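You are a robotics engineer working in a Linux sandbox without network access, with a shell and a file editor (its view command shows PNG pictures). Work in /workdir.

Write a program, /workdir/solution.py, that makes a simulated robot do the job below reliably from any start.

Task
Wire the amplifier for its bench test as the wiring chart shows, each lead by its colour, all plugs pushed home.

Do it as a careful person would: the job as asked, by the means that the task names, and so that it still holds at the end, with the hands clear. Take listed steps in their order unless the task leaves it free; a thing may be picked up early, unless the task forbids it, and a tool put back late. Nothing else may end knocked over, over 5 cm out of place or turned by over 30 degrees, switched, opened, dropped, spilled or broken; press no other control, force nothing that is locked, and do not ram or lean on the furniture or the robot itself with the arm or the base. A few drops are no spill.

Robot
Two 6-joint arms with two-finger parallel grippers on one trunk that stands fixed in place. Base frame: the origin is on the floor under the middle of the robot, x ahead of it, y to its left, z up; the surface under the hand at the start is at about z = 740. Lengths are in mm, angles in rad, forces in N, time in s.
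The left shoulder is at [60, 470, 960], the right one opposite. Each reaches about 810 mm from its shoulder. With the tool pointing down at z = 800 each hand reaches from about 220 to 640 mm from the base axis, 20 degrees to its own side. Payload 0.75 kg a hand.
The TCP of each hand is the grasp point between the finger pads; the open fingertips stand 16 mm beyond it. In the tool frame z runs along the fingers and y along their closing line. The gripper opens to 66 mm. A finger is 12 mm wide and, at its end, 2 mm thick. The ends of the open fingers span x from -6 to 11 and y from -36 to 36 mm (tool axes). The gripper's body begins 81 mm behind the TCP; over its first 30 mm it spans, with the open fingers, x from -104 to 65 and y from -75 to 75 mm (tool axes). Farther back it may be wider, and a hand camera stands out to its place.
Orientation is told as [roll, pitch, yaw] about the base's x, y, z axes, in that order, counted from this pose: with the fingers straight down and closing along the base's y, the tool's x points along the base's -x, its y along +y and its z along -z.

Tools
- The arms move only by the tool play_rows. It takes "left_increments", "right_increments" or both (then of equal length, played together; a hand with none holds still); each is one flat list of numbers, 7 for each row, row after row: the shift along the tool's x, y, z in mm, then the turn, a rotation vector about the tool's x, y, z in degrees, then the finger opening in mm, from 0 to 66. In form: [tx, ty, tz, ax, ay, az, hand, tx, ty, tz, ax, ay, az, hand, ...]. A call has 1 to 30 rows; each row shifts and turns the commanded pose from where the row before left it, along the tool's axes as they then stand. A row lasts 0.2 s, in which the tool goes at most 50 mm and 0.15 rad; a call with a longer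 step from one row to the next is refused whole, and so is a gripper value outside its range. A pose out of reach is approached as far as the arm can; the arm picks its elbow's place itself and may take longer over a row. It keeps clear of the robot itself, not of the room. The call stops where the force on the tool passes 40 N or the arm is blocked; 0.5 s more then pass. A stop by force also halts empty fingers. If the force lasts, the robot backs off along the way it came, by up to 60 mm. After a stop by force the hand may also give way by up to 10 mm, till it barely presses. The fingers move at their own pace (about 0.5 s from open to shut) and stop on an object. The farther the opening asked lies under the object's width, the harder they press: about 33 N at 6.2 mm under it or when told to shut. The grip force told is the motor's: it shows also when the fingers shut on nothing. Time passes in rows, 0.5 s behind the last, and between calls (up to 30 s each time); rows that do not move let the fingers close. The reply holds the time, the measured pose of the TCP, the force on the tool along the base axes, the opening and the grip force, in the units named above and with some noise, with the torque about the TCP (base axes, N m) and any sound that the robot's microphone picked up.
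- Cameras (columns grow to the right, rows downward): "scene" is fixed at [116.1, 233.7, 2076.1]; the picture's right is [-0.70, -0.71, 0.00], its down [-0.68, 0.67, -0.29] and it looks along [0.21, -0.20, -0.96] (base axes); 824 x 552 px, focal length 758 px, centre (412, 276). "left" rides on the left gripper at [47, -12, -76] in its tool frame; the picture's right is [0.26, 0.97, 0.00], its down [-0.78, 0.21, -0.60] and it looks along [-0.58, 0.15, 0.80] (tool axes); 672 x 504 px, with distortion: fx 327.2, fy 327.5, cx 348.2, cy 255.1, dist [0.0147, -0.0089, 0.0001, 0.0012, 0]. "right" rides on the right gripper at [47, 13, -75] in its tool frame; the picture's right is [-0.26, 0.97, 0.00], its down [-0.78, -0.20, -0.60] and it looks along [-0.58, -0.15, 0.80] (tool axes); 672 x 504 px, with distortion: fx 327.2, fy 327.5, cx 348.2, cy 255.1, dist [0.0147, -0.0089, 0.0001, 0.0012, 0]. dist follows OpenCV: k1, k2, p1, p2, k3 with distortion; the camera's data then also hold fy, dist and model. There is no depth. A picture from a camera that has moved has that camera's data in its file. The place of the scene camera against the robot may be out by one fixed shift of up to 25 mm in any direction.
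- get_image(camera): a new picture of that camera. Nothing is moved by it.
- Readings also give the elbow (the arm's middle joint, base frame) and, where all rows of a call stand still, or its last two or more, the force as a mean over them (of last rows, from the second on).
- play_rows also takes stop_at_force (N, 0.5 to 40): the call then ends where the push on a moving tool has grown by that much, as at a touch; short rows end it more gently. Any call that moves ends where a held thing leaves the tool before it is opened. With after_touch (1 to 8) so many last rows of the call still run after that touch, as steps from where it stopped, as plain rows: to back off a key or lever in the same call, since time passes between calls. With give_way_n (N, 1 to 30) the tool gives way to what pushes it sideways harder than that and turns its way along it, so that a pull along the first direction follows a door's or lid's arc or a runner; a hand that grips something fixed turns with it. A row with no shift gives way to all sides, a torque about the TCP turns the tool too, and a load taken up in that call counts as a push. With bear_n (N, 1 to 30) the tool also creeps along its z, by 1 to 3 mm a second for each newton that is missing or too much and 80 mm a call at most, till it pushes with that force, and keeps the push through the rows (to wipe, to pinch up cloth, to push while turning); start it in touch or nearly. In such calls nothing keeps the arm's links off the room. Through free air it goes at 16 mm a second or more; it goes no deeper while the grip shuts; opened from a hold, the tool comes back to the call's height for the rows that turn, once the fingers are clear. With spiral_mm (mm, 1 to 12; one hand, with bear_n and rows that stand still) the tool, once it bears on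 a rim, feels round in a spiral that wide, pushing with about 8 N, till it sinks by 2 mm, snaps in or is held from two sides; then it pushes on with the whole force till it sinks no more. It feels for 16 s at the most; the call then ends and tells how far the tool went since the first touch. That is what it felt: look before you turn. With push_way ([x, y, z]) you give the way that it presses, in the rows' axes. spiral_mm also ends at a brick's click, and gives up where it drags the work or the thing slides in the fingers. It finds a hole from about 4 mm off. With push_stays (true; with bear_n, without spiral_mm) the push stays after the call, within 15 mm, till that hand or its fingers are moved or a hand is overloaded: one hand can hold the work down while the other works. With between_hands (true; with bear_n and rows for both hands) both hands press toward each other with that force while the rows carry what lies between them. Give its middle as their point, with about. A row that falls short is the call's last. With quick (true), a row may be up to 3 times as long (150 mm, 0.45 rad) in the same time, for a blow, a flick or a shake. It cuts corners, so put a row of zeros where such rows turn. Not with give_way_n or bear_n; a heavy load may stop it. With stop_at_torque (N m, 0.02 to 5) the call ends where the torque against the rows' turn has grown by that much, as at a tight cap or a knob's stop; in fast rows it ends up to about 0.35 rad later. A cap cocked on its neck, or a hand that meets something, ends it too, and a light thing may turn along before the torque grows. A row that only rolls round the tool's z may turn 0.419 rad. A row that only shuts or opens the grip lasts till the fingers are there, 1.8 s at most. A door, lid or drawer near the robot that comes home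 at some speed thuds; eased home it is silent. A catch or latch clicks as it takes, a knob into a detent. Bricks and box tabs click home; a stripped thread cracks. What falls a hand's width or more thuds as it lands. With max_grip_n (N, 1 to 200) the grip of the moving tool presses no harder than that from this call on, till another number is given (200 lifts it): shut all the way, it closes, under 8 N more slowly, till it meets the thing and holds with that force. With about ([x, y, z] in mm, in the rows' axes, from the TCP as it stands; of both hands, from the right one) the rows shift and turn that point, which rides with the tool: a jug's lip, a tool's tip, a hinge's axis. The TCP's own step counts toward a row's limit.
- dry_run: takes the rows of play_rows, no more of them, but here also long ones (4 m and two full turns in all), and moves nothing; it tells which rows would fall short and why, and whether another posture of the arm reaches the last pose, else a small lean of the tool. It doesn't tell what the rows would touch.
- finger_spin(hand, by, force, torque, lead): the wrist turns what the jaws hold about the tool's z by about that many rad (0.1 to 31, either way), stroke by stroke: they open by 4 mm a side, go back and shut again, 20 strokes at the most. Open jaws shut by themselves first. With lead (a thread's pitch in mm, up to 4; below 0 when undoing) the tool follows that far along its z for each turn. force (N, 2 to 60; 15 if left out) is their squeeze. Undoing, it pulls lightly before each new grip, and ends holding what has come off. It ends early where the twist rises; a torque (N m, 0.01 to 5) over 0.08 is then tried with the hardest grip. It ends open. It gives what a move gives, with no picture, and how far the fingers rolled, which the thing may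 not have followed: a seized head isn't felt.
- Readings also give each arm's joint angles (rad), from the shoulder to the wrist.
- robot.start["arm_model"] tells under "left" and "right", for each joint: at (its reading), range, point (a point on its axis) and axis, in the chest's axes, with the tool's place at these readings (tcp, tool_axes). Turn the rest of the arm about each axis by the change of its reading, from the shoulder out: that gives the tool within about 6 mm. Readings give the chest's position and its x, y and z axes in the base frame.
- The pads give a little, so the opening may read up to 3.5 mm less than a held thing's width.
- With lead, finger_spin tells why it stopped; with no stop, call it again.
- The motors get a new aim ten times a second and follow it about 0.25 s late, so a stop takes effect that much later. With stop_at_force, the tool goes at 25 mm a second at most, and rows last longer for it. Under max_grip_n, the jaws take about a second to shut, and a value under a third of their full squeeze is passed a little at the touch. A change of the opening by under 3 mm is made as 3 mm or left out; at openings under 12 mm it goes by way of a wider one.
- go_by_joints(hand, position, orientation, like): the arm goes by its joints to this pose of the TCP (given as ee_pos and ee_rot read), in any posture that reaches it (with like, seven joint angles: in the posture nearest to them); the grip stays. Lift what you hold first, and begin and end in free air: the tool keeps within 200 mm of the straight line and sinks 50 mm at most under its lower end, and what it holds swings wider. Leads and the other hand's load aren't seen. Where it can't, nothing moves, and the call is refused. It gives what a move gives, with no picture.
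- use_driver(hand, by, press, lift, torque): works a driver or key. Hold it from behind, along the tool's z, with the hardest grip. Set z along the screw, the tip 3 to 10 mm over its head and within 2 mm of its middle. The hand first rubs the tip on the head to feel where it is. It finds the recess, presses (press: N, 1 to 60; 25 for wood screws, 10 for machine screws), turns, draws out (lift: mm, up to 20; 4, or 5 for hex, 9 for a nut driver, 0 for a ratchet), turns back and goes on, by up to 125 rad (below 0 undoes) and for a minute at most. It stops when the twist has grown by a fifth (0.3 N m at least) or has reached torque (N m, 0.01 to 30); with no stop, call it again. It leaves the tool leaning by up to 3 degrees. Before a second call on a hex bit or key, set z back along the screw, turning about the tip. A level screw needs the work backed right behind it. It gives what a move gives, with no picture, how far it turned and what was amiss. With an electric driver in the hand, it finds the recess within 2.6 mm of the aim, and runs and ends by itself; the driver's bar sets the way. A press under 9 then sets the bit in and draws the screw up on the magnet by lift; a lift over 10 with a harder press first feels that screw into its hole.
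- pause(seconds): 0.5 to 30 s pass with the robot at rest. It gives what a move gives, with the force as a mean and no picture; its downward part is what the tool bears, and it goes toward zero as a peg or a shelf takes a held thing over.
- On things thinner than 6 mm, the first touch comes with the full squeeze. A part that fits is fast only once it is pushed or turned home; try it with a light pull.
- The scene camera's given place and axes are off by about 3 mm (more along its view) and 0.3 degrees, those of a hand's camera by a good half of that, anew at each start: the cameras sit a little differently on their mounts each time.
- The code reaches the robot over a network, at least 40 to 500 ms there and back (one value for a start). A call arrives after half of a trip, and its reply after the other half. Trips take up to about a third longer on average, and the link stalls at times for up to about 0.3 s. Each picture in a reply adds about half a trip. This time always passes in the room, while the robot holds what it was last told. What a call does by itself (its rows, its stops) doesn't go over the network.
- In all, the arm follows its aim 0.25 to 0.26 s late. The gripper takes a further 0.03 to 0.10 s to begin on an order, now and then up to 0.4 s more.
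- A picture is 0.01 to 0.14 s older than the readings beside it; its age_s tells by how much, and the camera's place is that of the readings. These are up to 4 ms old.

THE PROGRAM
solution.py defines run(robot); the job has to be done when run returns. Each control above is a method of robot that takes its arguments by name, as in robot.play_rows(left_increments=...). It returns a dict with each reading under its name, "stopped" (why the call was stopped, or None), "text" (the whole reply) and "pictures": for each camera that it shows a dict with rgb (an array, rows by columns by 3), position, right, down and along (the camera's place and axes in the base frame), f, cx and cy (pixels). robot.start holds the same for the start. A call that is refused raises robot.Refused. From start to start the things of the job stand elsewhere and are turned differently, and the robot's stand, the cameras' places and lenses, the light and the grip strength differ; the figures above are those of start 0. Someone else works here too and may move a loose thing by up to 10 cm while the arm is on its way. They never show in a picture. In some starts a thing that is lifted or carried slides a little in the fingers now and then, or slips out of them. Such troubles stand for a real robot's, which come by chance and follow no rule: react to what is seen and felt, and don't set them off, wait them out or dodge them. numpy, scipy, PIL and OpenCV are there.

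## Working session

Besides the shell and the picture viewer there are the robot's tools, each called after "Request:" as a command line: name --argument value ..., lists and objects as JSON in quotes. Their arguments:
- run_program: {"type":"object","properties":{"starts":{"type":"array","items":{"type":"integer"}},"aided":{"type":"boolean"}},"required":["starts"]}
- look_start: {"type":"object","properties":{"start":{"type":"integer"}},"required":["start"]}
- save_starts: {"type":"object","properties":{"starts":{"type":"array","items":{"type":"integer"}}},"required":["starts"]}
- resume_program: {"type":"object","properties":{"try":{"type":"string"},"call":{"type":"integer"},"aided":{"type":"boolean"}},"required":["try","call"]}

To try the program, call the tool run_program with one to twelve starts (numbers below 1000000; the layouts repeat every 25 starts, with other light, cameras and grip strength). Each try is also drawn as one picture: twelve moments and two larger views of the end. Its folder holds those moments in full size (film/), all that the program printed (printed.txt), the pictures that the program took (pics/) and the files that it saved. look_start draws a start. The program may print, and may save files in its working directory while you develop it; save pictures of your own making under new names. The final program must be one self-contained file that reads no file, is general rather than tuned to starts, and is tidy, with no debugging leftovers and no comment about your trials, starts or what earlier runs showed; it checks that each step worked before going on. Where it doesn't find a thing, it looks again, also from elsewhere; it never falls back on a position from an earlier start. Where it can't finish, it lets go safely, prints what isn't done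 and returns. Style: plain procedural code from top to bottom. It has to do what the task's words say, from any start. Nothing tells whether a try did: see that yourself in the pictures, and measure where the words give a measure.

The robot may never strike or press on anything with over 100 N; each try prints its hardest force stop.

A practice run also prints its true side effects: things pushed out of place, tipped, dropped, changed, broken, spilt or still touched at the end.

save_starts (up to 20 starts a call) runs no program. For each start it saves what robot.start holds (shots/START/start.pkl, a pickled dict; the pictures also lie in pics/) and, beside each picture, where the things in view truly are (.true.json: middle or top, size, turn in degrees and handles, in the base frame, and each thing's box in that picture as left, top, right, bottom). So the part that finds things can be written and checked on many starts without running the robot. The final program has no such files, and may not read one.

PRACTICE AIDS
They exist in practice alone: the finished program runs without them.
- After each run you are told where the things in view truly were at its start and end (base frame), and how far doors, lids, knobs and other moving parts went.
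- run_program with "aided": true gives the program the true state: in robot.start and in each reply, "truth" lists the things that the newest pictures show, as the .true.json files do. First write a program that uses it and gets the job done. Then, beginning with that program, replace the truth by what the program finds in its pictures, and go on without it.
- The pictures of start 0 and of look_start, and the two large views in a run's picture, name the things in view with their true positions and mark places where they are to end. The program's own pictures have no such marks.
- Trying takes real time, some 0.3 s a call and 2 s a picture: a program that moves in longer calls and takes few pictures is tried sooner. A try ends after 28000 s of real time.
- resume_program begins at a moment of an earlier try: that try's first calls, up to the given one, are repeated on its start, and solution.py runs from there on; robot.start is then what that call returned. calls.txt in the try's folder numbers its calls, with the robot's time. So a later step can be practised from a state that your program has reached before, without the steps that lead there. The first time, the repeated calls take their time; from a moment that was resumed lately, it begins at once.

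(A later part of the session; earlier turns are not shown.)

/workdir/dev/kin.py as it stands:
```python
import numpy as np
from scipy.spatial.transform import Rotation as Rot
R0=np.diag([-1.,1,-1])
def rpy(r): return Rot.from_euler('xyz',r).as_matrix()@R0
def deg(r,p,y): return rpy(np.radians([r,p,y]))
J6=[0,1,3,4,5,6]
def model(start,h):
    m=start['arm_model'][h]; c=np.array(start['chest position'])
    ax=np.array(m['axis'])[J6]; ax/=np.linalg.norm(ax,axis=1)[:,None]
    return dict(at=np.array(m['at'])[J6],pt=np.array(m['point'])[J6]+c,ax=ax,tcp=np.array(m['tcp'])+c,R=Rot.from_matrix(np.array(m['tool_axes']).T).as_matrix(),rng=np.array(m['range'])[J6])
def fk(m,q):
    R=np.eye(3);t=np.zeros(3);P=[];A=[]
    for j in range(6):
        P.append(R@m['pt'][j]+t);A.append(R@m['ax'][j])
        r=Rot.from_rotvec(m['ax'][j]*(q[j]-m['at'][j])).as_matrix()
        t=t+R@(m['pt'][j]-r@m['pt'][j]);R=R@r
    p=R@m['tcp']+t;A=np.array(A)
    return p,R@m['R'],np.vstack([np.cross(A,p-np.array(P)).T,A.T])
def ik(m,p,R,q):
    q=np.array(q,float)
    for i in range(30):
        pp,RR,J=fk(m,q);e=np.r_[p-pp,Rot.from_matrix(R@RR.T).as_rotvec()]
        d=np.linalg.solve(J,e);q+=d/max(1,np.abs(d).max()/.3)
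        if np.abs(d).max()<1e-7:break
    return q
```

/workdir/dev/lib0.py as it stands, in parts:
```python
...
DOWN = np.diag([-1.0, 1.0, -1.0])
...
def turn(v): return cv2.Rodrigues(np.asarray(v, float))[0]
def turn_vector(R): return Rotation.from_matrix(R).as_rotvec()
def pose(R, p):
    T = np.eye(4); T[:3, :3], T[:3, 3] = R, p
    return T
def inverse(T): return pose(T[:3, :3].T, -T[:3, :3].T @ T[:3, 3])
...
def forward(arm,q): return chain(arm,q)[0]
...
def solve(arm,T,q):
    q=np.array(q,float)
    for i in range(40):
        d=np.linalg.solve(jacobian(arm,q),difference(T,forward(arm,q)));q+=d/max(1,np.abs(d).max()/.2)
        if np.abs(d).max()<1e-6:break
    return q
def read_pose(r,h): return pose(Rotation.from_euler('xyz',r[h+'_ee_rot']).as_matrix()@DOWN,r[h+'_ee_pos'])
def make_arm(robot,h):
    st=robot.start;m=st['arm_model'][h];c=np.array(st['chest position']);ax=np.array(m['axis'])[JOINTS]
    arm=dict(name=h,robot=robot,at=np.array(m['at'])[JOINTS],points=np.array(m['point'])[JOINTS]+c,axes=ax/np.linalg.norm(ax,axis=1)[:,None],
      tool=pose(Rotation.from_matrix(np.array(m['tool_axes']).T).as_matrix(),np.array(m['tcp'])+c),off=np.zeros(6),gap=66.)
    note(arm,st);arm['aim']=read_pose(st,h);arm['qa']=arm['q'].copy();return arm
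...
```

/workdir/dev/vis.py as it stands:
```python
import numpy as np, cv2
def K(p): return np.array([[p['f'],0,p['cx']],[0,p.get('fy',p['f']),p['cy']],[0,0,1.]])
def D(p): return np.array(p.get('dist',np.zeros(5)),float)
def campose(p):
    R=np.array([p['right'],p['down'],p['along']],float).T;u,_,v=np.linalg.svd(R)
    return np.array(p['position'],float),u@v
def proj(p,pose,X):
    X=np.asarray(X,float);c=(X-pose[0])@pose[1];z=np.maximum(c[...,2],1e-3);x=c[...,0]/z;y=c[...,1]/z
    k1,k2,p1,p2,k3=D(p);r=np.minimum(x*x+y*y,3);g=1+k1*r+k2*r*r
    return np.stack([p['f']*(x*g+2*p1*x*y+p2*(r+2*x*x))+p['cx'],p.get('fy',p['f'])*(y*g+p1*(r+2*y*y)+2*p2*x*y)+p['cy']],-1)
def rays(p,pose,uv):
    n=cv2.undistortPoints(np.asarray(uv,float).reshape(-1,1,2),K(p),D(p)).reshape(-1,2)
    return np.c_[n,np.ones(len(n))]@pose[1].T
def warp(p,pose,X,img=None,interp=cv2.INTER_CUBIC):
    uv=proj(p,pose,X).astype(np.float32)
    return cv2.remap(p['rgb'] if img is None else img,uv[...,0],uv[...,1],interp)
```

Request:
resume_program --try "006_start1" --call 71

```text
start 1: the program ran to its end; ended at 135 s after 41 calls; force stops 1, the hardest at 40 N; side effects: none; picture: runs/010_start1/film.png
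truly, at the start (base frame, mm): red lead middle [481.0, 22.0, 743.0]; red plug middle [519.0, -109.0, 746.0], turned -8.0 degrees; red plug middle [483.0, -97.0, 746.0], turned 153.0 degrees; blue lead middle [447.0, 132.0, 743.0]; blue plug middle [465.0, -5.0, 746.0], turned 82.0 degrees; blue plug middle [427.0, -4.0, 746.0], turned 9.0 degrees; yellow lead middle [253.0, 71.0, 742.0]; yellow plug middle [333.0, -42.0, 746.0], turned -161.0 degrees; yellow plug middle [299.0, -60.0, 746.0], turned -161.0 degrees; green lead middle [482.0, -362.0, 743.0]; green plug middle [494.0, -216.0, 747.0], turned 9.0 degrees; green plug middle [456.0, -218.0, 747.0], turned 176.0 degrees; black lead middle [281.0, -332.0, 743.0]; black plug middle [342.0, -210.0, 746.0], turned -9.0 degrees; black plug middle [306.0, -198.0, 746.0], turned 151.0 degrees; wiring chart middle [760.0, -176.0, 891.0], turned -87.0 degrees
truly, at the end (base frame, mm): red lead middle [478.0, 25.0, 743.0]; red plug middle [519.0, -109.0, 746.0], turned -10.0 degrees; red plug middle [477.0, -89.0, 746.0], turned 137.0 degrees; blue lead middle [450.0, 154.0, 743.0]; blue plug middle [465.0, -5.0, 746.0], turned 10.0 degrees; blue plug middle [519.0, 129.0, 747.0], turned -88.0 degrees; yellow lead middle [253.0, 71.0, 742.0]; yellow plug middle [333.0, -42.0, 746.0], turned -161.0 degrees; yellow plug middle [299.0, -60.0, 746.0], turned -161.0 degrees; green lead middle [482.0, -362.0, 743.0]; green plug middle [494.0, -216.0, 747.0], turned 9.0 degrees; green plug middle [456.0, -218.0, 747.0], turned 176.0 degrees; black lead middle [281.0, -332.0, 743.0]; black plug middle [342.0, -210.0, 746.0], turned -9.0 degrees; black plug middle [306.0, -198.0, 746.0], turned 151.0 degrees; finger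 link middle [368.0, -685.0, 778.0], turned 90.0 degrees
6.7  -6.9  -8.6 -16.6] F=[-8.1, -0.1, 3.6] gap=11.8 gf=33.2  
      tip [10.3  0.6 -1.2]
F12.5 t=124.1 p=[533.33 160.27 792.29] rot=[  0.08 -31.24   0.84] dq=[-3.8  4.2 -6.2 -4.  -4.4 -3.7] lag=[-21.  -12.9 -19.7  -5.7  -4.7 -11.1] F=[-18.5, 9.1, 2.4] gap=11.8 gf=32.7  ['heard: snap']
      tip [13.33  0.68 -1.03]
F12.5 t=125.2 p=[533.39 160.32 792.19] rot=[  0.19 -31.12   0.66] dq=[-0.6  0.6 -1.7  4.4  1.6 -7.1] lag=[-24.3  -8.  -27.6  -8.5   1.2 -11.4] F=[-19.6, 6.9, 4.2] gap=11.8 gf=32.7  
      tip [13.37  0.68 -1.2 ]
F15.0 t=126.2 p=[533.5  160.4  792.29] rot=[  0.23 -30.81   0.41] dq=[ -2.    0.1  -2.9  12.8   1.9 -17. ] lag=[-26.9  -8.9 -27.4 -22.   -0.7   1.8] F=[-24.9, 10.9, 4.4] gap=11.8 gf=33.1  
      tip [13.44  0.64 -1.26]
F17.5 t=127.5 p=[533.61 160.49 792.39] rot=[  0.28 -30.57   0.33] dq=[ -1.2   0.6  -3.4   9.7   3.5 -11.2] lag=[-31.  -10.4 -27.3 -28.3  -5.3   4.3] F=[-29.0, 10.3, 6.8] gap=11.8 gf=33.0  
      tip [13.5   0.71 -1.29]
F20.0 t=128.6 p=[533.93 160.41 792.08] rot=[  0.28 -30.38   0.48] dq=[-0.6  2.4 -5.1  6.9  4.4 -4.8] lag=[-35.2 -13.4 -25.9 -36.  -16.    8.8] F=[-35.2, 13.4, 8.5] gap=11.8 gf=33.0  
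      tip [13.79  0.72 -1.7 ]
F22.5 t=129.7 p=[533.82 160.11 791.78] rot=[  0.24 -30.37   0.76] dq=[ 1.1  1.6 -1.9 -1.   2.5  5.9] lag=[-41.1 -14.8 -28.8 -34.2 -16.9  -2.5] F=[-3.1, 2.4, 3.2] gap=11.8 gf=33.1 stopped in row 2 (left hand): the force on the tool passed its limit at 40 N (the readings are from after the stop); the commanded pose is now the measured one ['stops so far: 1, the hardest at 40 N', 'stopped in row 2 (left hand): the force on the tool passed its limit at 40 N (the readings are from after the stop); the commanded pose is now the measured one']
      tip [13.67  0.55 -2.01]
relax t=131.5 p=[530.62 160.25 791.99] rot=[  0.47 -30.16   0.25] dq=[ 3.1 -7.  11.7  1.2 -1.4 -4.5] lag=[-27.1 -46.3 -14.8 -25.1 -11.3   7.5] F=[17.8, -9.3, -9.3] gap=11.8 gf=33.1  ['stops so far: 1, the hardest at 40 N']
      tip [10.44  0.51 -1.9 ]
relax t=132.8 p=[507.16 147.14 787.67] rot=[  0.53 -28.59  -0.71] dq=[ 44.  -13.6  34.3  17.5   7.1  16. ] lag=[-39.  -34.6 -27.9 -30.2 -16.2  -4.7] F=[6.6, -7.1, -5.3] gap=11.8 gf=33.0  ['heard: pop', 'stops so far: 1, the hardest at 40 N']
      tip [-13.3  -13.09  -7.05]
open t=134.4 p=[506.64 146.89 787.68] rot=[  0.53 -28.47  -0.83] dq=[ 0.3 -0.6  0.4  4.1  0.1 -5. ] lag=[-39.3 -34.  -28.3 -34.3 -16.3   0.3] F=[6.4, -7.0, -4.8] gap=29.8 gf=0.1  ['stops so far: 1, the hardest at 40 N']
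```

```bash
cd /workdir; cut -c1-240 runs/010_start1/printed.txt | tail -n +3 | head -62
```

```text
x-16 t=98.5 p=[504.23 161.64 794.68] rot=[  0.38 -27.53   0.09] dq=[  23.3  -24.7   65.2 -100.1  -47.8  112. ] lag=[  5.8 -44.8   1.2 -15.1  -5.4  18.6] F=[8.9, -8.4, -6.5] gap=11.8 gf=33.3  
      tip [-16.45   1.78  -0.61] [ 3.91 -4.    1.41  2.    2.    6.97] [ -2.   -45.02 -15.    -5.93  -3.03  -2.  ]
x-16 t=99.5 p=[503.85 160.41 794.47] rot=[  0.19 -28.95   0.2 ] dq=[  7.9  -2.6  16.1 -51.8 -19.5  55.8] lag=[  5.5 -43.7   1.5 -17.   -5.4  17.8] F=[9.3, -8.4, -5.4] gap=11.8 gf=33.2  
      tip [-16.55   0.53  -0.07] [ 4.68 -4.    1.46  2.    2.   10.22] [ -2.   -43.95 -15.    -9.25  -3.74  -2.  ]
x-14 t=100.6 p=[506.3  160.79 793.38] rot=[  0.2  -30.12   0.52] dq=[  2.    4.8   3.7 -44.6 -10.   46.5] lag=[ 4.3 -5.1 -0.1  0.1 -5.1 -2.9] F=[-0.5, 0.1, 3.4] gap=11.8 gf=32.9  
      tip [-13.9    1.08  -0.54] [ 4.48 -4.89  0.39  2.    2.    6.27] [ -2.   -43.95 -15.    -6.45  -4.13  -2.  ]
x-11 t=101.6 p=[510.97 160.11 794.87] rot=[ -0.24 -30.81   0.73] dq=[ -4.4   3.6  -8.4 -11.9  -7.7   7.6] lag=[  1.   -3.9 -13.8  -3.5  -0.1   2.3] F=[-7.4, 5.3, 3.3] gap=11.8 gf=32.7  
      tip [-9.09  0.33  1.32] [ 4.48 -4.1   0.39  2.    2.    5.07] [ -0.49 -43.95 -14.16  -5.56  -2.93  -2.  ]
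x-9 t=102.7 p=[513.07 158.6  794.68] rot=[ -0.37 -31.35   0.71] dq=[  1.    5.2  -5.4 -15.2  -4.5  13.2] lag=[ 4.3 -5.9 -8.6  3.3 -0.9 -4.3] F=[-3.6, 2.8, 4.2] gap=11.8 gf=33.3  
      tip [-6.91 -1.24  1.41] [ 4.38 -5.55  0.39  2.    2.    2.27] [ -0.49 -43.95 -14.16  -2.89  -2.32  -2.  ]
x-7 t=103.9 p=[511.93 158.59 792.5 ] rot=[ -0.24 -30.95   0.46] dq=[ -0.1   3.2  -0.1   9.5  -0.3 -10.7] lag=[-2.7 -7.4  2.3 -5.2 -3.3  2.8] F=[-2.6, 2.3, 2.2] gap=11.8 gf=33.0  
      tip [-8.12 -1.33 -0.98] [ 4.38 -7.06  1.72 -0.16  2.    2.27] [ -1.57 -43.95 -14.16  -2.89  -2.6   -0.55]
x-5.5 t=104.9 p=[515.55 159.38 794.38] rot=[ -0.4  -31.04   0.46] dq=[ -6.9   0.6  -8.5   8.7  -0.3 -16. ] lag=[  0.1  -6.5 -11.9  -3.9   4.9   3.8] F=[-7.7, 7.5, 2.1] gap=11.8 gf=32.9  
      tip [-4.47 -0.61  0.94] [ 4.38 -6.59  1.72 -1.3   2.87  2.27] [ -0.76 -43.95 -12.59  -2.89  -2.6    0.75]
x-4 t=106.0 p=[516.27 158.81 794.67] rot=[ -0.46 -31.14   0.58] dq=[ 0.4  1.5 -3.5 -1.6  1.1  2.7] lag=[ -1.9  -5.2 -11.1  -3.1   3.4   1. ] F=[-8.3, 7.6, 2.9] gap=11.8 gf=33.1  
      tip [-3.74 -1.15  1.29] [ 4.38 -5.5   1.72 -1.3   3.04  2.27] [ -1.33 -43.95 -11.52  -2.95  -2.6    0.75]
x-3 t=107.0 p=[517.41 160.19 793.78] rot=[ -0.41 -31.03   0.58] dq=[-4.   2.3 -1.7  3.6 -0.9 -6.3] lag=[  0.4  -4.5 -11.7  -6.8   4.8   3.6] F=[-7.4, 6.0, 2.6] gap=11.8 gf=33.0  
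      tip [-2.61  0.25  0.34] [ 4.38 -4.7   1.72 -1.3   3.56  2.27] [ -0.47 -43.95 -11.62  -2.95  -2.6    1.62]
x-2 t=108.1 p=[517.3  160.5  793.38] rot=[ -0.29 -31.04   0.58] dq=[ 0.3  0.8  0.2 -2.5  1.4  2.8] lag=[  0.3  -2.3 -16.9   2.1   6.1  -4.4] F=[-6.8, 6.4, 3.7] gap=11.8 gf=32.8  
      tip [-2.72  0.62 -0.05] [ 4.38 -2.77  1.72 -0.29  4.33  2.27] [ -0.47 -43.95 -15.34  -2.95  -2.6   -0.18]
x-1 t=109.2 p=[519.04 158.3  793.77] rot=[ -0.49 -31.13   0.57] dq=[  0.4   5.  -11.1   5.    1.2  -6. ] lag=[ -2.   -3.  -14.3  -0.    8.1  -3.4] F=[-8.0, 6.8, 2.9] gap=11.8 gf=32.7  
      tip [-0.97 -1.68  0.38] [ 4.38 -2.96  1.72 -0.22  5.46  2.27] [ -1.22 -43.95 -14.63  -2.95  -2.6   -1.15]
F0 t=110.4 p=[519.4  159.17 793.08] rot=[ -0.43 -31.02   0.57] dq=[-2.1  1.2 -0.4  2.7 -0.1 -3.8] lag=[ -2.8  -2.7 -16.2  -1.2   7.4  -4.1] F=[-7.6, 6.1, 4.0] gap=11.8 gf=33.0  
      tip [-0.63 -0.78 -0.37]
F2.5 t=111.5 p=[522.06 160.38 792.16] rot=[  0.06 -31.02   0.46] dq=[ -3.2   7.7 -11.7   0.1   8.7  -5.8] lag=[ -4.4 -10.4  -8.7  -1.2  -0.3  -1.8] F=[-8.6, 6.1, 2.5] gap=11.8 gf=33.3  
      tip [ 2.03  0.58 -1.28]
F2.5 t=112.6 p=[522.76 160.22 792.25] rot=[  0.06 -31.13   0.58] dq=[ 0.1  1.6 -2.8 -3.   1.3  3.9] lag=[ -6.8  -5.3 -19.5   6.5   6.2 -14.9] F=[-10.5, 7.3, 3.0] gap=11.8 gf=33.0  
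      tip [ 2.75  0.48 -1.13]
F2.5 t=113.8 p=[523.12 160.16 792.24] rot=[  0.06 -31.     0.56] dq=[-1.   1.  -3.   6.1  1.6 -6.8] lag=[ -6.4  -4.7 -19.2  -0.4   5.3  -7.4] F=[-11.2, 8.3, 3.7] gap=11.8 gf=32.8  
      tip [ 3.08  0.41 -1.2 ]
F5.0 t=114.9 p=[523.81 160.36 792.34] rot=[  0.15 -30.76   0.37] dq=[ -2.3   1.4  -5.1  11.5   3.3 -15.6] lag=[ -9.1  -6.4 -17.8 -11.5   2.3   4.2] F=[-12.4, 6.5, 2.6] gap=11.8 gf=33.6  
      tip [ 3.74  0.55 -1.24]
F5.0 t=116.0 p=[524.2  160.25 792.23] rot=[  0.15 -30.75   0.43] dq=[-0.2  1.3 -2.3  0.8  1.1 -0.4] lag=[-10.4  -6.3 -19.6  -5.7   3.2  -4.6] F=[-14.0, 8.2, 3.9] gap=11.8 gf=32.7  
      tip [ 4.12  0.47 -1.35]
F7.5 t=117.3 p=[526.85 160.27 792.51] rot=[  0.24 -30.86   0.43] dq=[ -2.7   5.1 -10.6   1.9   3.9  -5.7] lag=[-12.4 -11.4 -12.6  -9.7  -1.4   0.1] F=[-12.6, 5.8, 2.8] gap=11.8 gf=32.8  
      tip [ 6.79  0.52 -1.01]
F7.5 t=118.3 p=[527.98 160.31 792.32] rot=[  0.12 -30.97   0.55] dq=[-1.4  2.  -2.4 -1.9 -2.   2. ] lag=[-14.1  -7.8 -21.   -4.1  -3.7  -9.4] F=[-15.1, 6.2, 5.2] gap=11.8 gf=33.0  
      tip [ 7.94  0.58 -1.15]
F7.5 t=119.4 p=[528.22 160.2  792.3 ] rot=[  0.34 -30.97   0.55] dq=[ 1.1  2.1 -4.2 -0.9  5.8  0.9] lag=[-16.6  -7.8 -20.5  -2.7  -1.8 -11.6] F=[-16.8, 7.8, 4.6] gap=11.8 gf=33.1  
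      tip [ 8.18  0.57 -1.16]
F10.0 t=120.7 p=[529.39 159.85 792.19] rot=[  0.23 -30.64   0.8 ] dq=[ -2.3   4.1 -10.2  15.5   6.  -13.2] lag=[-18.2 -11.5 -14.5 -21.6 -13.6   1.6] F=[-17.8, 5.1, 5.9] gap=11.8 gf=33.3  
      tip [ 9.28  0.3  -1.45]
F10.0 t=121.8 p=[529.5  159.77 792.29] rot=[  0.12 -30.69   1.02] dq=[ 0.3  0.1 -0.2 -1.6  0.1  4.9] lag=[-20.5 -50.  -14.4 -20.  -10.3 -12.3] F=[-12.4, 2.2, -4.8] gap=11.8 gf=32.8  
      tip [ 9.4   0.3  -1.33]
F12.5 t=122.8 p=[530.36 160.07 792.29] rot=[  0.12 -30.94   1.04] dq=[-0.6  0.7  0.4 -7.9 -2.6  6.7] lag=[-24.2 -10.3 -16.7  -6.9  -8.6 -16.6] F=[-8.1, -0.1, 3.6] gap=11.8 gf=33.2  
      tip [10.3  0.6 -1.2]
F12.5 t=124.1 p=[533.33 160.27 792.29] rot=[  0.08 -31.24   0.84] dq=[-3.8  4.2 -6.2 -4.  -4.4 -3.7] lag=[-21.  -12.9 -19.7  -5.7  -4.7 -11.1] F=[-18.5, 9.1, 2.4] gap=11.8 gf=32.7  ['heard: snap']
      tip [13.33  0.68 -1.03]
F12.5 t=125.2 p=[533.39 160.32 792.19] rot=[  0.19 -31.12   0.66] dq=[-0.6  0.6 -1.7  4.4  1.6 -7.1] lag=[-24.3  -8.  -27.6  -8.5   1.2 -11.4] F=[-19.6, 6.9, 4.2] gap=11.8 gf=32.7  
      tip [13.37  0.68 -1.2 ]
F15.0 t=126.2 p=[533.5  160.4  792.29] rot=[  0.23 -30.81   0.41] dq=[ -2.    0.1  -2.9  12.8   1.9 -17. ] lag=[-26.9  -8.9 -27.4 -22.   -0.7   1.8] F=[-24.9, 10.9, 4.4] gap=11.8 gf=33.1  
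      tip [13.44  0.64 -1.26]
F17.5 t=127.5 p=[533.61 160.49 792.39] rot=[  0.28 -30.57   0.33] dq=[ -1.2   0.6  -3.4   9.7   3.5 -11.2] lag=[-31.  -10.4 -27.3 -28.3  -5.3   4.3] F=[-29.0, 10.3, 6.8] gap=11.8 gf=33.0  
      tip [13.5   0.71 -1.29]
F20.0 t=128.6 p=[533.93 160.41 792.08] rot=[  0.28 -30.38   0.48] dq=[-0.6  2.4 -5.1  6.9  4.4 -4.8] lag=[-35.2 -13.4 -25.9 -36.  -16.    8.8] F=[-35.2, 13.4, 8.5] gap=11.8 gf=33.0  
      tip [13.79  0.72 -1.7 ]
F22.5 t=129.7 p=[533.82 160.11 791.78] rot=[  0.24 -30.37   0.76] dq=[ 1.1  1.6 -1.9 -1.   2.5  5.9] lag=[-41.1 -14.8 -28.8 -34.2 -16.9  -2.5] F=[-3.1, 2.4, 3.2] gap=11.8 gf=33.1 stopped in row 2 (left hand): the force on the tool passed it
      tip [13.67  0.55 -2.01]
relax t=131.5 p=[530.62 160.25 791.99] rot=[  0.47 -30.16   0.25] dq=[ 3.1 -7.  11.7  1.2 -1.4 -4.5] lag=[-27.1 -46.3 -14.8 -25.1 -11.3   7.5] F=[17.8, -9.3, -9.3] gap=11.8 gf=33.1  ['stops so far: 1, the hardest at 40 N']
      tip [10.44  0.51 -1.9 ]
relax t=132.8 p=[507.16 147.14 787.67] rot=[  0.53 -28.59  -0.71] dq=[ 44.  -13.6  34.3  17.5   7.1  16. ] lag=[-39.  -34.6 -27.9 -30.2 -16.2  -4.7] F=[6.6, -7.1, -5.3] gap=11.8 gf=33.0  ['heard: pop', 'stops so far: 1, the hardest at 40 N'
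      tip [-13.3  -13.09  -7.05]
```

```bash
cd /workdir; cat > dev/a8.py <<'E'
exec(open('dev/lib0.py').read());exec(open('dev/vis.py').read())
np.set_printoptions(precision=2,suppress=True,linewidth=220)
for s in range(25):
    st=pickle.load(open(f'shots/{s}/start.pkl','rb'));o=[]
    for h in ('left','right'):
        p=st['pictures'][h];c,R=campose(p);M=inverse(read_pose(st,h))@pose(R,c);o+=[M[:3,3].round(1),M[:3,2],round(p['f']),round(p['cx']),round(p['cy']),p['rgb'].shape[1],np.round(st[h+'_ee_pos'])]
    print(s,*o,st['chest position'],np.array(st['chest axes'])[0])
for h in ('left','right'):
    m=st['arm_model'][h];print(h);[print(k,np.array(v).tolist()) for k,v in m.items()]
E
python3 dev/a8.py; cat dev/a3.py; cat dev/ba3.py
```

```text
0 [ 47.7 -12.1 -76.2] [-0.58  0.15  0.8 ] 327 348 255 672 [ 330.  127. 1000.] [ 48.   11.8 -75.5] [-0.58 -0.15  0.8 ] 327 348 255 672 [ 318. -157. 1093.] [0.0, 0.1, 960.1] [1. 0. 0.]
1 [ 47.  -13.  -75.7] [-0.58  0.15  0.8 ] 327 348 255 672 [ 284.   58. 1061.] [ 46.9  12.8 -75.3] [-0.58 -0.15  0.8 ] 327 348 255 672 [ 356. -220. 1046.] [-0.1, -0.0, 960.0] [ 1. -0.  0.]
2 [ 46.4 -12.1 -75.9] [-0.58  0.15  0.8 ] 327 348 255 672 [ 276.   90. 1059.] [ 47.4  13.9 -75.4] [-0.58 -0.15  0.8 ] 327 348 255 672 [ 320. -150. 1052.] [-0.0, 0.0, 960.0] [1. 0. 0.]
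3 [ 46.8 -12.7 -75.8] [-0.58  0.15  0.8 ] 327 348 255 672 [ 340.   96. 1000.] [ 46.1  13.1 -75.2] [-0.58 -0.15  0.8 ] 327 348 255 672 [ 320. -152. 1058.] [-0.0, -0.3, 960.1] [1. 0. 0.]
4 [ 47.4 -12.3 -75.7] [-0.58  0.15  0.8 ] 327 348 255 672 [349.  62. 999.] [ 48.1  12.2 -75.4] [-0.58 -0.15  0.8 ] 327 348 255 672 [ 342. -242. 1105.] [0.1, 0.1, 960.0] [ 1. -0.  0.]
5 [ 47.8 -12.8 -76.3] [-0.58  0.15  0.8 ] 327 348 255 672 [ 286.   48. 1059.] [ 47.2  11.3 -75.3] [-0.58 -0.15  0.8 ] 327 348 255 672 [ 365. -206. 1036.] [0.1, -0.1, 959.8] [ 1. -0.  0.]
6 [ 47.  -13.1 -75.9] [-0.58  0.15  0.8 ] 327 348 255 672 [348.  61. 999.] [ 46.1  12.5 -75.2] [-0.58 -0.15  0.8 ] 327 348 255 672 [ 382. -310. 1040.] [0.2, -0.0, 960.3] [ 1. -0.  0.]
7 [ 46.8 -12.6 -76. ] [-0.58  0.15  0.8 ] 327 348 255 672 [350.  56. 999.] [ 47.   13.6 -75.4] [-0.58 -0.15  0.8 ] 327 348 255 672 [ 356. -219. 1028.] [-0.1, -0.1, 959.9] [1. 0. 0.]
8 [ 46.9 -12.1 -75.7] [-0.58  0.15  0.8 ] 327 348 255 672 [ 342.   93. 1038.] [ 47.2  13.2 -75.4] [-0.58 -0.15  0.8 ] 327 348 255 672 [ 310. -171. 1111.] [0.1, -0.1, 960.0] [ 1. -0.  0.]
9 [ 46.8 -12.5 -76. ] [-0.58  0.15  0.8 ] 327 348 255 672 [ 271.  104. 1070.] [ 46.9  13.7 -75.3] [-0.58 -0.15  0.8 ] 327 348 255 672 [ 317. -160. 1084.] [-0.0, 0.0, 960.1] [1. 0. 0.]
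10 [ 46.9 -13.1 -75.9] [-0.58  0.15  0.8 ] 327 348 255 672 [350.  54. 999.] [ 46.2  12.7 -75.6] [-0.58 -0.15  0.8 ] 327 348 255 672 [ 311. -169. 1085.] [-0.2, 0.0, 960.0] [ 1. -0.  0.]
11 [ 47.3 -12.7 -75.9] [-0.58  0.15  0.8 ] 327 348 255 672 [ 288.   40. 1074.] [ 46.8  11.8 -75.3] [-0.58 -0.15  0.8 ] 327 348 255 672 [ 339. -245. 1044.] [-0.1, -0.1, 960.1] [ 1. -0.  0.]
12 [ 46.6 -12.7 -75.8] [-0.58  0.15  0.8 ] 327 348 255 672 [352.  40. 999.] [ 46.6  13.2 -75.2] [-0.58 -0.15  0.8 ] 327 348 255 672 [ 404. -264. 1028.] [-0.1, 0.1, 960.0] [1. 0. 0.]
13 [ 46.8 -13.  -75.7] [-0.58  0.15  0.8 ] 327 348 255 672 [ 345.   79. 1000.] [ 46.5  12.7 -75.3] [-0.58 -0.15  0.8 ] 327 348 255 672 [ 343. -240. 1051.] [0.0, 0.1, 960.1] [ 1. -0.  0.]
14 [ 47.1 -13.2 -75.7] [-0.57  0.15  0.8 ] 327 348 255 672 [ 277.   86. 1063.] [ 46.1  11.9 -75.3] [-0.57 -0.15  0.8 ] 327 348 255 672 [ 414. -281. 1058.] [0.1, 0.0, 960.1] [1. 0. 0.]
15 [ 46.6 -12.8 -76.1] [-0.58  0.15  0.8 ] 327 348 255 672 [ 283.   67. 1080.] [ 46.8  13.5 -75.7] [-0.58 -0.15  0.8 ] 327 348 255 672 [ 340. -244. 1105.] [-0.0, -0.1, 959.9] [ 1. -0.  0.]
16 [ 46.9 -12.6 -75.8] [-0.58  0.15  0.8 ] 327 348 255 672 [ 350.   54. 1029.] [ 46.5  13.3 -75.3] [-0.58 -0.15  0.8 ] 327 348 255 672 [ 299. -190. 1118.] [-0.0, -0.1, 960.0] [ 1. -0.  0.]
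17 [ 47.3 -12.4 -75.9] [-0.58  0.15  0.8 ] 327 348 255 672 [ 288.   33. 1070.] [ 47.7  11.5 -75.3] [-0.58 -0.15  0.8 ] 327 348 255 672 [ 306. -179. 1116.] [0.0, 0.1, 960.1] [ 1. -0.  0.]
18 [ 47.8 -12.3 -75.6] [-0.58  0.15  0.8 ] 327 348 255 672 [ 332.  124. 1038.] [ 47.7  11.9 -75.2] [-0.58 -0.15  0.8 ] 327 348 255 672 [ 307. -176. 1104.] [-0.0, -0.1, 960.2] [ 1. -0.  0.]
19 [ 46.8 -13.  -75.8] [-0.58  0.15  0.8 ] 327 348 255 672 [ 286.   45. 1038.] [ 46.3  13.1 -75.4] [-0.57 -0.15  0.8 ] 327 348 255 672 [ 469. -368. 1026.] [0.0, 0.0, 959.9] [ 1. -0.  0.]
20 [ 47.5 -12.3 -76. ] [-0.58  0.15  0.8 ] 327 348 255 672 [ 328.  133. 1022.] [ 47.9  11.8 -75.4] [-0.58 -0.15  0.8 ] 327 348 255 672 [ 385. -259. 1025.] [0.0, -0.0, 959.8] [ 1. -0.  0.]
21 [ 47.5 -12.2 -75.6] [-0.58  0.15  0.8 ] 327 348 255 672 [ 323.  147. 1030.] [ 48.1  12.3 -75.4] [-0.58 -0.15  0.8 ] 327 348 255 672 [ 360. -214. 1064.] [0.0, 0.1, 959.9] [1. 0. 0.]
22 [ 48.  -12.6 -75.8] [-0.58  0.15  0.8 ] 327 348 255 672 [ 290.    2. 1040.] [ 47.2  11.3 -75.2] [-0.58 -0.15  0.8 ] 327 348 255 672 [ 318. -271. 1108.] [-0.2, -0.0, 960.1] [ 1. -0.  0.]
23 [ 46.5 -12.7 -75.9] [-0.58  0.15  0.8 ] 327 348 255 672 [354.  16. 999.] [ 46.4  13.1 -75.3] [-0.57 -0.15  0.8 ] 327 348 255 672 [ 355. -362. 1060.] [-0.0, -0.1, 960.1] [1. 0. 0.]
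24 [ 46.8 -12.7 -76.2] [-0.58  0.15  0.8 ] 327 348 255 672 [ 268.  113. 1071.] [ 46.5  13.  -75.2] [-0.58 -0.15  0.8 ] 327 348 255 672 [ 264. -122. 1097.] [-0.2, -0.0, 960.0] [ 1. -0.  0.]
left
at [1.04406, 0.1953, 0.0, 1.28229, 0.00157, 1.67569, 1.04353]
range [[-3.05433, 3.05433], [-1.81514, 1.22173], [0.0, 0.0], [0.03491, 3.10669], [-3.05433, 3.05433], [-1.8326, 2.19911], [-3.05433, 3.05433]]
point [[60.0, 470.0, -48.0], [60.0, 470.0, 0.0], [60.0, 470.0, 0.0], [118.7, 369.2, 282.7], [218.8, 197.0, 301.3], [268.8, 110.9, 310.6], [268.1, 111.9, 205.9]]
axis [[0.0, 0.0, -1.0], [0.8644, 0.5027, 0.0], [0.0, 0.0, 0.0], [0.8644, 0.5027, 0.0], [-0.5006, 0.8607, -0.093], [0.8645, 0.5026, -0.0016], [0.0073, -0.0094, 0.9999]]
slides [False, False, False, False, False, False, False]
tcp [267.4, 112.8, 110.9]
tool_axes [[-1.0, -0.0001, 0.0065], [-0.0001, 1.0, 0.0094], [-0.0065, 0.0094, -0.9999]]
right
at [1.04179, 0.17052, 0.0, 1.22976, -0.00035, 1.75196, 1.04057]
range [[-3.05433, 3.05433], [-1.81514, 1.22173], [0.0, 0.0], [0.03491, 3.10669], [-3.05433, 3.05433], [-1.8326, 2.19911], [-3.05433, 3.05433]]
point [[60.0, -470.0, -48.1], [60.0, -470.0, 0.0], [60.0, -470.0, 0.0], [115.3, -375.4, 285.5], [214.8, -205.2, 319.5], [264.5, -120.1, 336.4], [264.0, -121.1, 231.7]]
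axis [[0.0, 0.0, 1.0], [-0.8633, 0.5046, 0.0], [0.0, 0.0, 0.0], [-0.8633, 0.5046, 0.0], [0.4973, 0.8508, 0.1697], [-0.8633, 0.5047, -0.0003], [-0.0051, -0.0094, -0.9999]]
slides [False, False, False, False, False, False, False]
tcp [263.6, -122.0, 136.7]
tool_axes [[-1.0, -0.0005, 0.0044], [-0.0005, 1.0, -0.0094], [-0.0043, -0.0094, -0.9999]]
import pickle,sys; sys.path.insert(0,'dev')
from kin import *; from vis import *
from scipy.optimize import least_squares
np.set_printoptions(precision=2,suppress=True,linewidth=200)
E=pickle.load(open('dev/tracks.pkl','rb'))[0]
(c,R),o,u=pickle.load(open('dev/ba3.pkl','rb'))
st=pickle.load(open('runs/005_start1/log.pkl','rb'))[0]['r'];ms={h:model(st,h) for h in('left','right')}
Dt=[]
for e in E:
    h=e['cam'];r=e['last'];q=np.array(r[h+'_joint angles'])[J6];p,Rt,J=fk(ms[h],q);cp,cR=campose(e['r']['pictures'][h])
    J[:3]+=np.cross(J[3:].T,cp-p).T
    Dt.append((h=='right',J,cp,cR,Rt,q,p))
def run(mode):
  def res(x):
    out=[];G=Rot.from_rotvec(x[3:6]/57.3).as_matrix()
    for (s,J,cp,cR,Rt,q,p),ct,Rc in zip(Dt,c,R):
        a=x[7+s*15:22+s*15];dq=a[:6]/57.3
        dq=dq+np.r_[0,a[12]*J[2,1]/500,a[13]*J[2,2]/300,0,a[14]*J[2,4]/100,0]/57.3
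        d=J@dq+np.r_[Rt@a[6:9],Rt@a[9:12]/57.3]
        cw=o+x[:3]+G@(ct-o)*(1+x[6]/100)
        out.append(np.r_[(cw-cp-d[:3])/.5,(Rot.from_matrix(G@Rc@cR.T).as_rotvec()-d[3:])*57.3/.15])
    pr=np.r_[[30]*3,.3,.3,5,5,np.tile(mode,2)]
    return np.r_[np.ravel(out),x/pr]
  f=least_squares(res,np.zeros(37));x=f.x;print(x[:7],'\n',x[7:22],'\n',x[22:]);r=f.fun[:-37].reshape(-1,6);print('rms',(r.std(0)*([.5]*3+[.15]*3)))
run([2]*6+[2]*3+[.2]*3+[1]*3)
run([2]*6+[10]*3+[4]*3+[1]*3)
run([.01]*6+[10]*3+[4]*3+[.01]*3)
import pickle,sys; sys.path.insert(0,'dev')
from kin import *; from vis import *
import scipy.sparse as sp, scipy.sparse.linalg as spl
np.set_printoptions(precision=2,suppress=True,linewidth=200)
E,ci,pi,uv,X0,mask=pickle.load(open('dev/tracks.pkl','rb'))
P=[e['r']['pictures'][e['cam']] for e in E];N=len(P)
C=np.array([campose(p)[0] for p in P]);RC=np.array([campose(p)[1] for p in P])
TCP=np.array([e['last'][e['cam']+'_ee_pos'] for e in E]);side=np.array([e['cam']=='right' for e in E])*1
yaw=np.radians(float(sys.argv[1]));u=np.array([np.sin(yaw),-np.cos(yaw),0]);nn=np.array([np.cos(yaw),np.sin(yaw),0]);up=np.array([0,0,1.])
def poses(a):
    R=Rot.from_rotvec(a[:,3:]/100).as_matrix();return TCP+a[:,:3]+np.einsum('nij,nj->ni',R,C-TCP),R@RC
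def solve(ci,pi,uv,Y0,a,o,its):
    nu=cv2.undistortPoints(uv.reshape(-1,1,2),K(P[0]),D(P[0])).reshape(-1,2);M=len(Y0);Y=Y0.copy();n=len(ci)
    def res(a,Y):
        X=o+Y[:,:1]*u+Y[:,1:]*up
        c,R=poses(a);q=np.einsum('ni,nij->nj',X[pi]-c[ci],R[ci]);return ((q[:,:2]/q[:,2:]-nu)*327)
    # GP prior: errors smooth in tcp position, per arm
    d2=((TCP[:,None]-TCP[None])**2).sum(2)/300**2+((RC[:,None]-RC[None])**2).sum((2,3))/1.5
    Kk=(side[:,None]==side[None])*np.exp(-d2/2)+np.eye(N)*.01
    Q=sp.block_diag([np.kron(np.linalg.inv(Kk),np.diag([1/5**2]*3+[1/5**2]*3)),sp.eye(2*M)/100**2])
    for it in range(its):
        r=res(a,Y);w=1/(1+(r**2).sum(1)/max(.6,15*.75**it)**2)/.3
        rows=[];cols=[];val=[]
        for k in range(8):
            da=np.zeros(6);dx=np.zeros(2)
            if k<6: da[k]=1e-4
            else: dx[k-6]=1e-4
            d=(res(a+da,Y+dx)-r)/1e-4*w[:,None]
            for b in range(2): rows.append(np.arange(n)*2+b);cols.append(ci*6+k if k<6 else N*6+pi*2+k-6);val.append(d[:,b])
        J=sp.csr_matrix((np.concatenate(val),(np.concatenate(rows),np.concatenate(cols))),shape=(2*n,N*6+M*2))
        x=np.r_[a.ravel(),(Y-Y0).ravel()]
        d=spl.spsolve((J.T@J+Q).tocsc(),-J.T@(r*w[:,None]).ravel()-Q@x)
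        a=a+d[:N*6].reshape(N,6);Y+=d[N*6:].reshape(M,2)
    print('med res',np.median(np.linalg.norm(res(a,Y),axis=1)),'meanpos',[(a[side==s,:3].mean(0)) for s in (0,1)])
    return a,Y
o=np.array([560,-176,740.])
Y0=np.c_[(X0-o)@u,X0[:,2]-740]
a,Y=solve(ci,pi,uv,Y0,np.zeros((N,6)),o,25)
for k in range(3):
    o=o-nn*(a[:,:3]@nn).mean();a[:,:3]-=nn*(a[:,:3]@nn).mean();a,Y=solve(ci,pi,uv,Y,a,o,20)
print(o)
sc=4;uu,vv=np.meshgrid(np.arange(-440,360,1/sc),np.arange(125,-5,-1/sc));X=o+uu[...,None]*u+vv[...,None]*up
def rect(a):
    c,R=poses(a);W=[];Ms=[]
    for i,(p,e) in enumerate(zip(P,E)):
        ps=(c[i],R[i]);W.append(warp(p,ps,X));m=warp(p,ps,X,mask[e['cam']],cv2.INTER_NEAREST);dd=np.linalg.norm(X-ps[0],axis=2);m[dd>380]=0
        Ms.append((m*((ps[0]-X)@-nn/dd**2*150)**4).astype(np.float32))
    return W,Ms
for rep in range(3):
    W,Ms=rect(a)
    G=[]
    for w in W:
        g=cv2.cvtColor(w,cv2.COLOR_RGB2GRAY).astype(np.float32);g=np.log(cv2.GaussianBlur(g,(0,0),1.5)+10);G.append(g-cv2.GaussianBlur(g,(0,0),10))
    c,R=poses(a);ci=[];pi=[];uv=[];Y0=[];r=26;s=[24,10,6][rep]
    ok=[cv2.erode((m>0).astype(np.uint8),np.ones((2*r+9,2*r+9))) for m in Ms]
    for y in range(r+s+20,int(100*sc),16):
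        for x in range(r+s,X.shape[1]-r-s,16):
            ids=[i for i in range(N) if ok[i][y,x]]
            if len(ids)<2: continue
            b=max(ids,key=lambda i:Ms[i][y,x]);t=G[b][y-r:y+r+1,x-r:x+r+1]
            gy,gx=np.gradient(t[8:-8,8:-8]);ev=np.linalg.eigvalsh(np.cov(gx.ravel(),gy.ravel()))
            if ev[0]<4e-4: continue
            obs=[]
            for i in ids:
                m=cv2.matchTemplate(G[i][y-r-s:y+r+s+1,x-r-s:x+r+s+1],t,cv2.TM_CCOEFF_NORMED);_,v,_,(mx,my)=cv2.minMaxLoc(m)
                if v<.85 or min(mx,my)<1 or max(mx,my)>=2*s: continue
                f=lambda z:(z[0]-z[2])/2/(z[0]-2*z[1]+z[2])
                dx=mx-s+f(m[my,mx-1:mx+2]);dy=my-s+f(m[my-1:my+2,mx])
                obs.append((i,proj(P[i],(c[i],R[i]),X[y,x]+dx/sc*u-dy/sc*up)))
            if len(obs)>1:
                for i,q in obs: ci.append(i);pi.append(len(Y0));uv.append(q)
                Y0.append([uu[y,x],vv[y,x]])
    print(np.bincount(ci))
    a,Y=solve(np.array(ci),np.array(pi),np.array(uv),np.array(Y0),a,o,22)
for e,t,b in zip(E,TCP,a):
    if e['tag']=='rig':print(e['cam'],e['tag'],t,'dp',b[:3],'drot',np.degrees(b[3:]/100))
W,Ms=rect(a)
mos=sum(w*m[...,None]**2 for w,m in zip(W,Ms))/(sum(m**2 for m in Ms)[...,None]+1e-20)
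mos=np.clip(mos,0,255).astype(np.uint8);cv2.imwrite('dev/mosaic.png',mos[...,::-1]);h=mos.shape[1]//2
cv2.imwrite('v/a.png',np.vstack([mos[:,:h],mos[:,h:]])[...,::-1])
pickle.dump((poses(a),o,u),open('dev/ba3.pkl','wb'))
```

```bash
cd /workdir; cat > dev/a7.py <<'E'
import sys;exec(open('dev/lib0.py').read())
np.set_printoptions(precision=1,suppress=True,linewidth=220)
G0=pickle.load(open('runs/006_start1/log.pkl','rb'))
class Rb: start=G0[0]['r']
L=make_arm(Rb,'left')
ld=lambda r:[e for e in pickle.load(open(f'runs/{r}/log.pkl','rb')) if e.get('hand')=='left']
S=[[e for e in ld('006_start1') if 'stair' in e['tag']],ld('008_start1'),ld('009_start1')[:11],ld('010_start1')[:14],[e for e in ld('006_start1') if e['tag']=='settle'][12:]]
def eul(T): return Rotation.from_matrix(T[:3,:3]@DOWN).as_euler('xyz')
def lags(G,sr,sp,rep='eul'):
    out=[]
    for e in G:
        A=forward(L,e['qa']);p=np.round(A[:3,3]/sp)*sp
        if rep=='eul': R=Rotation.from_euler('xyz',np.round(eul(A)/sr)*sr).as_matrix()@DOWN
        elif rep=='vec': R=turn(np.round(turn_vector(A[:3,:3]@DOWN)/sr)*sr)@DOWN
        out.append(solve(L,pose(R,p),e['qa'])-e['q'])
    return np.array(out)*1e3
for rep,sr,sp in [('eul',1e-6,1e-6),('eul',.01,1e-6),('eul',.01,1),('eul',.01,.5),('vec',.01,1e-6),('eul',.005,1e-6),('eul',np.radians(.5),1e-6),('eul',np.radians(1),1e-6),('eul',1e-6,1)]:
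    print(rep,sr,sp,*[np.diff(lags(G,sr,sp,rep),axis=0).std(0)[[0,2,3,4,5]] for G in S])
for G in (S[0],S[3]):
  for a,b,c in zip(lags(G,1e-6,1e-6),lags(G,.01,1e-6),lags(G,.01,1)):print(a,b,c)
E
python3 dev/a7.py
```

```text
eul 1e-06 1e-06 [2.5 4.9 6.2 4.2 6.2] [0.8 0.9 2.8 1.6 2.2] [2.6 8.3 4.9 5.7 5.7] [2.6 7.4 6.5 3.9 7.5] [3.9 7.9 5.3 5.  7. ]
eul 0.01 1e-06 [ 2.9  6.3 11.8  5.9 13.5] [1.3 2.9 5.2 4.7 5.6] [ 3.7 11.8 13.6 10.6 16.8] [ 2.9  7.6 10.   5.5 11.4] [ 4.8  9.4 11.4 10.5 13.2]
eul 0.01 1 [ 2.6  6.6 12.1  6.  14. ] [1.6 3.1 5.3 4.8 6.1] [ 4.1 12.8 13.4 11.1 16.7] [ 2.8  8.2  9.2  5.5 10.9] [ 5.   9.9 11.6 11.1 13.8]
eul 0.01 0.5 [ 2.8  6.6 12.1  6.3 13.7] [1.3 3.1 5.3 4.7 5.6] [ 3.9 11.9 13.7 10.8 17. ] [ 3.1  7.9 10.3  5.6 12. ] [ 4.7  9.4 11.4 10.5 13. ]
vec 0.01 1e-06 [ 3.3  7.5 11.7  8.2  9.8] [1.2 2.7 5.2 4.4 5.3] [2.7 6.9 5.7 7.8 8.7] [ 2.5  9.3 10.   8.3 10.7] [ 3.7  9.4 12.   6.8 13.5]
eul 0.005 1e-06 [2.5 5.5 7.1 5.  7.4] [1.1 1.6 4.4 2.8 4.2] [2.9 9.3 5.6 8.2 6.9] [3.  8.4 6.1 5.8 7.8] [4.2 8.7 5.9 5.3 7.8]
eul 0.008726646259971648 1e-06 [2.3 5.5 8.  6.7 8.8] [1.3 2.6 6.1 4.4 6.6] [1.8 8.1 6.7 7.  8.7] [2.6 8.4 8.8 7.4 9.9] [4.  9.  9.2 5.8 9. ]
eul 0.017453292519943295 1e-06 [ 3.   8.6 14.9 10.7 17.5] [1.7 3.3 5.3 6.4 6.3] [ 3.9 17.3 19.3 19.5 20.1] [ 4.1  7.2 13.8  4.7 15.1] [ 4.9 13.5 12.2 16.5 15.5]
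eul 1e-06 1 [2.2 5.2 6.3 4.3 6. ] [1.1 2.1 3.  2.  2.7] [3.2 9.4 5.1 6.2 6.5] [2.5 8.1 5.8 4.  7.3] [4.1 8.3 5.6 5.2 7.8]
[ 3.3 -1.3 -8.4  3.4  2.4  0.1] [ 4.2 -2.4 -4.7 -4.7 -2.   6.3] [ 3.7 -2.4 -5.9 -3.8 -1.3  4.8]
[  3.5  -3.7 -14.1  -5.2   4.6   6.2] [  4.3  -3.  -15.   -7.6   6.7  11.7] [  3.9  -5.1 -13.   -7.4   6.7  11.2]
[  1.3  -2.5 -15.8   6.4   2.7  -2.2] [  0.5  -2.  -17.9  11.9   5.   -8.6] [  0.2  -0.3 -19.9  12.2   5.2  -9.2]
[  3.2  -3.  -12.8  -0.3   0.6   2.5] [  4.8  -2.7 -12.2  -7.3   1.2  13.8] [  4.6  -3.  -11.5  -7.5   0.7  13.9]
[  0.4  -1.8 -17.4   6.6   4.2  -6.2] [  0.4  -1.7 -17.9   7.4   4.8  -6.8] [  1.7  -1.8 -18.5   7.5   6.   -6. ]
[  5.6  -3.  -15.8   0.5  10.    4.6] [  3.8  -3.  -17.3   9.   10.6  -7.8] [  3.6  -3.  -19.1  10.2  12.2  -9.5]
[  2.7  -6.9 -12.1   7.2   3.6  -5.7] [  3.2  -7.3 -10.8   3.8   2.1  -0.8] [  3.   -7.  -10.2   3.4   1.3  -0.5]
[  4.   -5.4 -11.   -1.5   6.7   2.3] [  2.8  -6.  -10.5   2.9   4.9  -4.5] [ 2.7 -7.3 -8.1  2.3  3.9 -3.9]
[ -1.6 -16.4  -1.7  -5.2  -0.2   1.4] [ -1.1 -16.7  -0.3  -8.6  -1.7   6.2] [ -1.3 -16.5   0.2  -9.   -2.5   6.6]
[ -4.1 -25.6  -1.7   2.6  -2.6  -6.2] [ -5.8 -25.6  -3.2  11.1  -2.  -18.6] [ -6.  -25.6  -5.   12.3  -0.4 -20.3]
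[ -4.2 -34.4  -1.9   3.1  -4.1  -6. ] [ -4.3 -34.3  -2.4   3.9  -3.5  -6.6] [ -3.  -34.4  -3.    4.   -2.3  -5.8]
[ -2.1 -41.8  -5.3  -2.8   1.5  -0.9] [ -0.5 -41.5  -4.7  -9.8   2.1  10.3] [ -0.7 -41.8  -4.  -10.    1.6  10.4]
[ -1.8 -44.5  -0.5  -6.5  -3.9   2.7] [ -2.6 -44.   -2.6  -1.1  -1.5  -3.8] [ -2.9 -42.3  -4.6  -0.8  -1.4  -4.4]
[ -3.4 -46.9  -0.4   0.1  -6.3  -3.4] [ -2.6 -46.3  -1.3  -2.2  -4.2   2.1] [ -3.  -48.4   0.6  -2.   -4.2   1.6]
[ -2.7 -48.7   6.   -6.4 -10.2   1.6] [ -1.8 -49.8   9.6 -14.5 -14.6   7.9] [ -2.3 -49.8   8.5 -13.5 -13.9   6.3]
[  0.1 -44.6   3.9  -9.2  -7.7   7.4] [  0.  -43.7   1.7  -6.5  -4.5   6.8] [  0.9 -43.4   0.8  -6.4  -3.7   7.3]
[  3.3 -33.7  -3.8  -5.2  -2.4   5.5] [  4.2 -34.7  -0.1 -13.2  -6.8  11.7] [  3.7 -34.7  -1.3 -12.3  -6.   10.1]
[  3.5 -23.4  -9.1  -2.5   4.3   8.8] [  4.3 -22.7 -10.   -4.9   6.4  14.3] [  3.9 -24.8  -8.1  -4.7   6.4  13.8]
[  3.9 -12.3 -15.2   0.6   5.4   3.1] [  3.2 -11.7 -17.3   6.    7.7  -3.3] [  2.8 -10.1 -19.3   6.3   7.9  -4. ]
[  3.5  -2.9 -16.2  -0.6   6.3   0.1] [  5.   -2.6 -15.6  -7.6   6.9  11.4] [  4.8  -2.9 -14.9  -7.8   6.5  11.5]
[  1.4  -5.8 -11.1   5.8   1.5  -2.1] [  1.3  -5.6 -11.5   6.6   2.1  -2.8] [  2.6  -5.7 -12.2   6.7   3.3  -1.9]
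[  5.2  -3.  -14.7  -0.6   5.2   7.3] [  3.5  -3.  -16.2   7.9   5.8  -5.1] [  3.3  -3.1 -18.1   9.1   7.4  -6.8]
[ 4.9 -5.3 -7.5 -6.1  1.9  6.8] [ 5.4 -5.7 -6.1 -9.5  0.4 11.7] [ 5.2 -5.4 -5.6 -9.9 -0.4 12. ]
[  2.4  -2.2 -17.    1.1   7.8   0.8] [  1.2  -2.8 -16.4   5.5   6.   -6.1] [  1.   -4.1 -14.1   4.9   5.   -5.5]
[  5.8 -44.8   1.2 -15.1  -5.4  18.6] [  4.5 -44.4  -1.5  -4.3  -3.2   7.7] [  3.9 -43.1  -2.2  -4.6  -4.    7.6]
[  5.5 -43.7   1.5 -17.   -5.4  17.8] [  7.1 -43.2   2.  -26.4  -3.9  29.4] [  7.3 -42.7  -0.4 -24.4  -2.3  27.2]
[ 4.3 -5.1 -0.1  0.1 -5.1 -2.9] [ 5.8 -4.4 -0.3 -7.2 -2.5  3.7] [ 5.6 -4.1 -1.1 -6.6 -2.3  2.8]
[  1.   -3.9 -13.8  -3.5  -0.1   2.3] [  0.6  -4.4 -12.8  -3.6  -2.    6.2] [  1.1  -3.1 -14.5  -3.3  -1.5   6.2]
[ 4.3 -5.9 -8.6  3.3 -0.9 -4.3] [  2.8  -6.3  -9.2  12.2  -2.2 -12.6] [  2.8  -6.3  -8.8  11.6  -2.5 -12. ]
[-2.7 -7.4  2.3 -5.2 -3.3  2.8] [-3.4 -7.  -0.3  4.2 -0.8 -4.7] [-2.2 -7.4 -0.1  4.1  0.  -3.6]
[  0.1  -6.5 -11.9  -3.9   4.9   3.8] [  0.3  -5.2 -15.7   2.5  10.5  -4.8] [  1.3  -4.7 -14.9   0.7  10.   -2. ]
[ -1.9  -5.2 -11.1  -3.1   3.4   1. ] [ -1.9  -4.2 -14.7   4.5   8.3  -9.4] [ -2.1  -6.1 -11.7   3.4   7.4  -8.2]
[  0.4  -4.5 -11.7  -6.8   4.8   3.6] [ -0.   -4.1 -13.7  -0.3   6.9  -3.2] [  0.5  -4.4 -13.8   0.    7.5  -3.2]
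[  0.3  -2.3 -16.9   2.1   6.1  -4.4] [  0.2  -2.3 -17.1   2.7   6.3  -6.1] [  0.1  -3.1 -14.    0.1   4.5  -3.2]
[ -2.   -3.  -14.3  -0.    8.1  -3.4] [ -2.7  -3.3 -14.2   3.2   6.9  -8.3] [ -1.6  -2.5 -14.3   2.    6.9  -6.1]
[ -2.8  -2.7 -16.2  -1.2   7.4  -4.1] [ -3.5  -3.1 -15.9   2.2   6.   -8.7] [ -3.9  -1.6 -18.1   3.1   6.3 -10. ]
[ -4.4 -10.4  -8.7  -1.2  -0.3  -1.8] [ -6.3 -11.   -9.5  10.1  -1.9 -16.5] [ -6.6 -13.1  -7.3  10.1  -2.1 -16.8]
[ -6.8  -5.3 -19.5   6.5   6.2 -14.9] [ -6.9  -4.  -24.2  15.9  12.5 -26.3] [ -7.6  -5.5 -22.9  16.4  12.3 -27.4]
```

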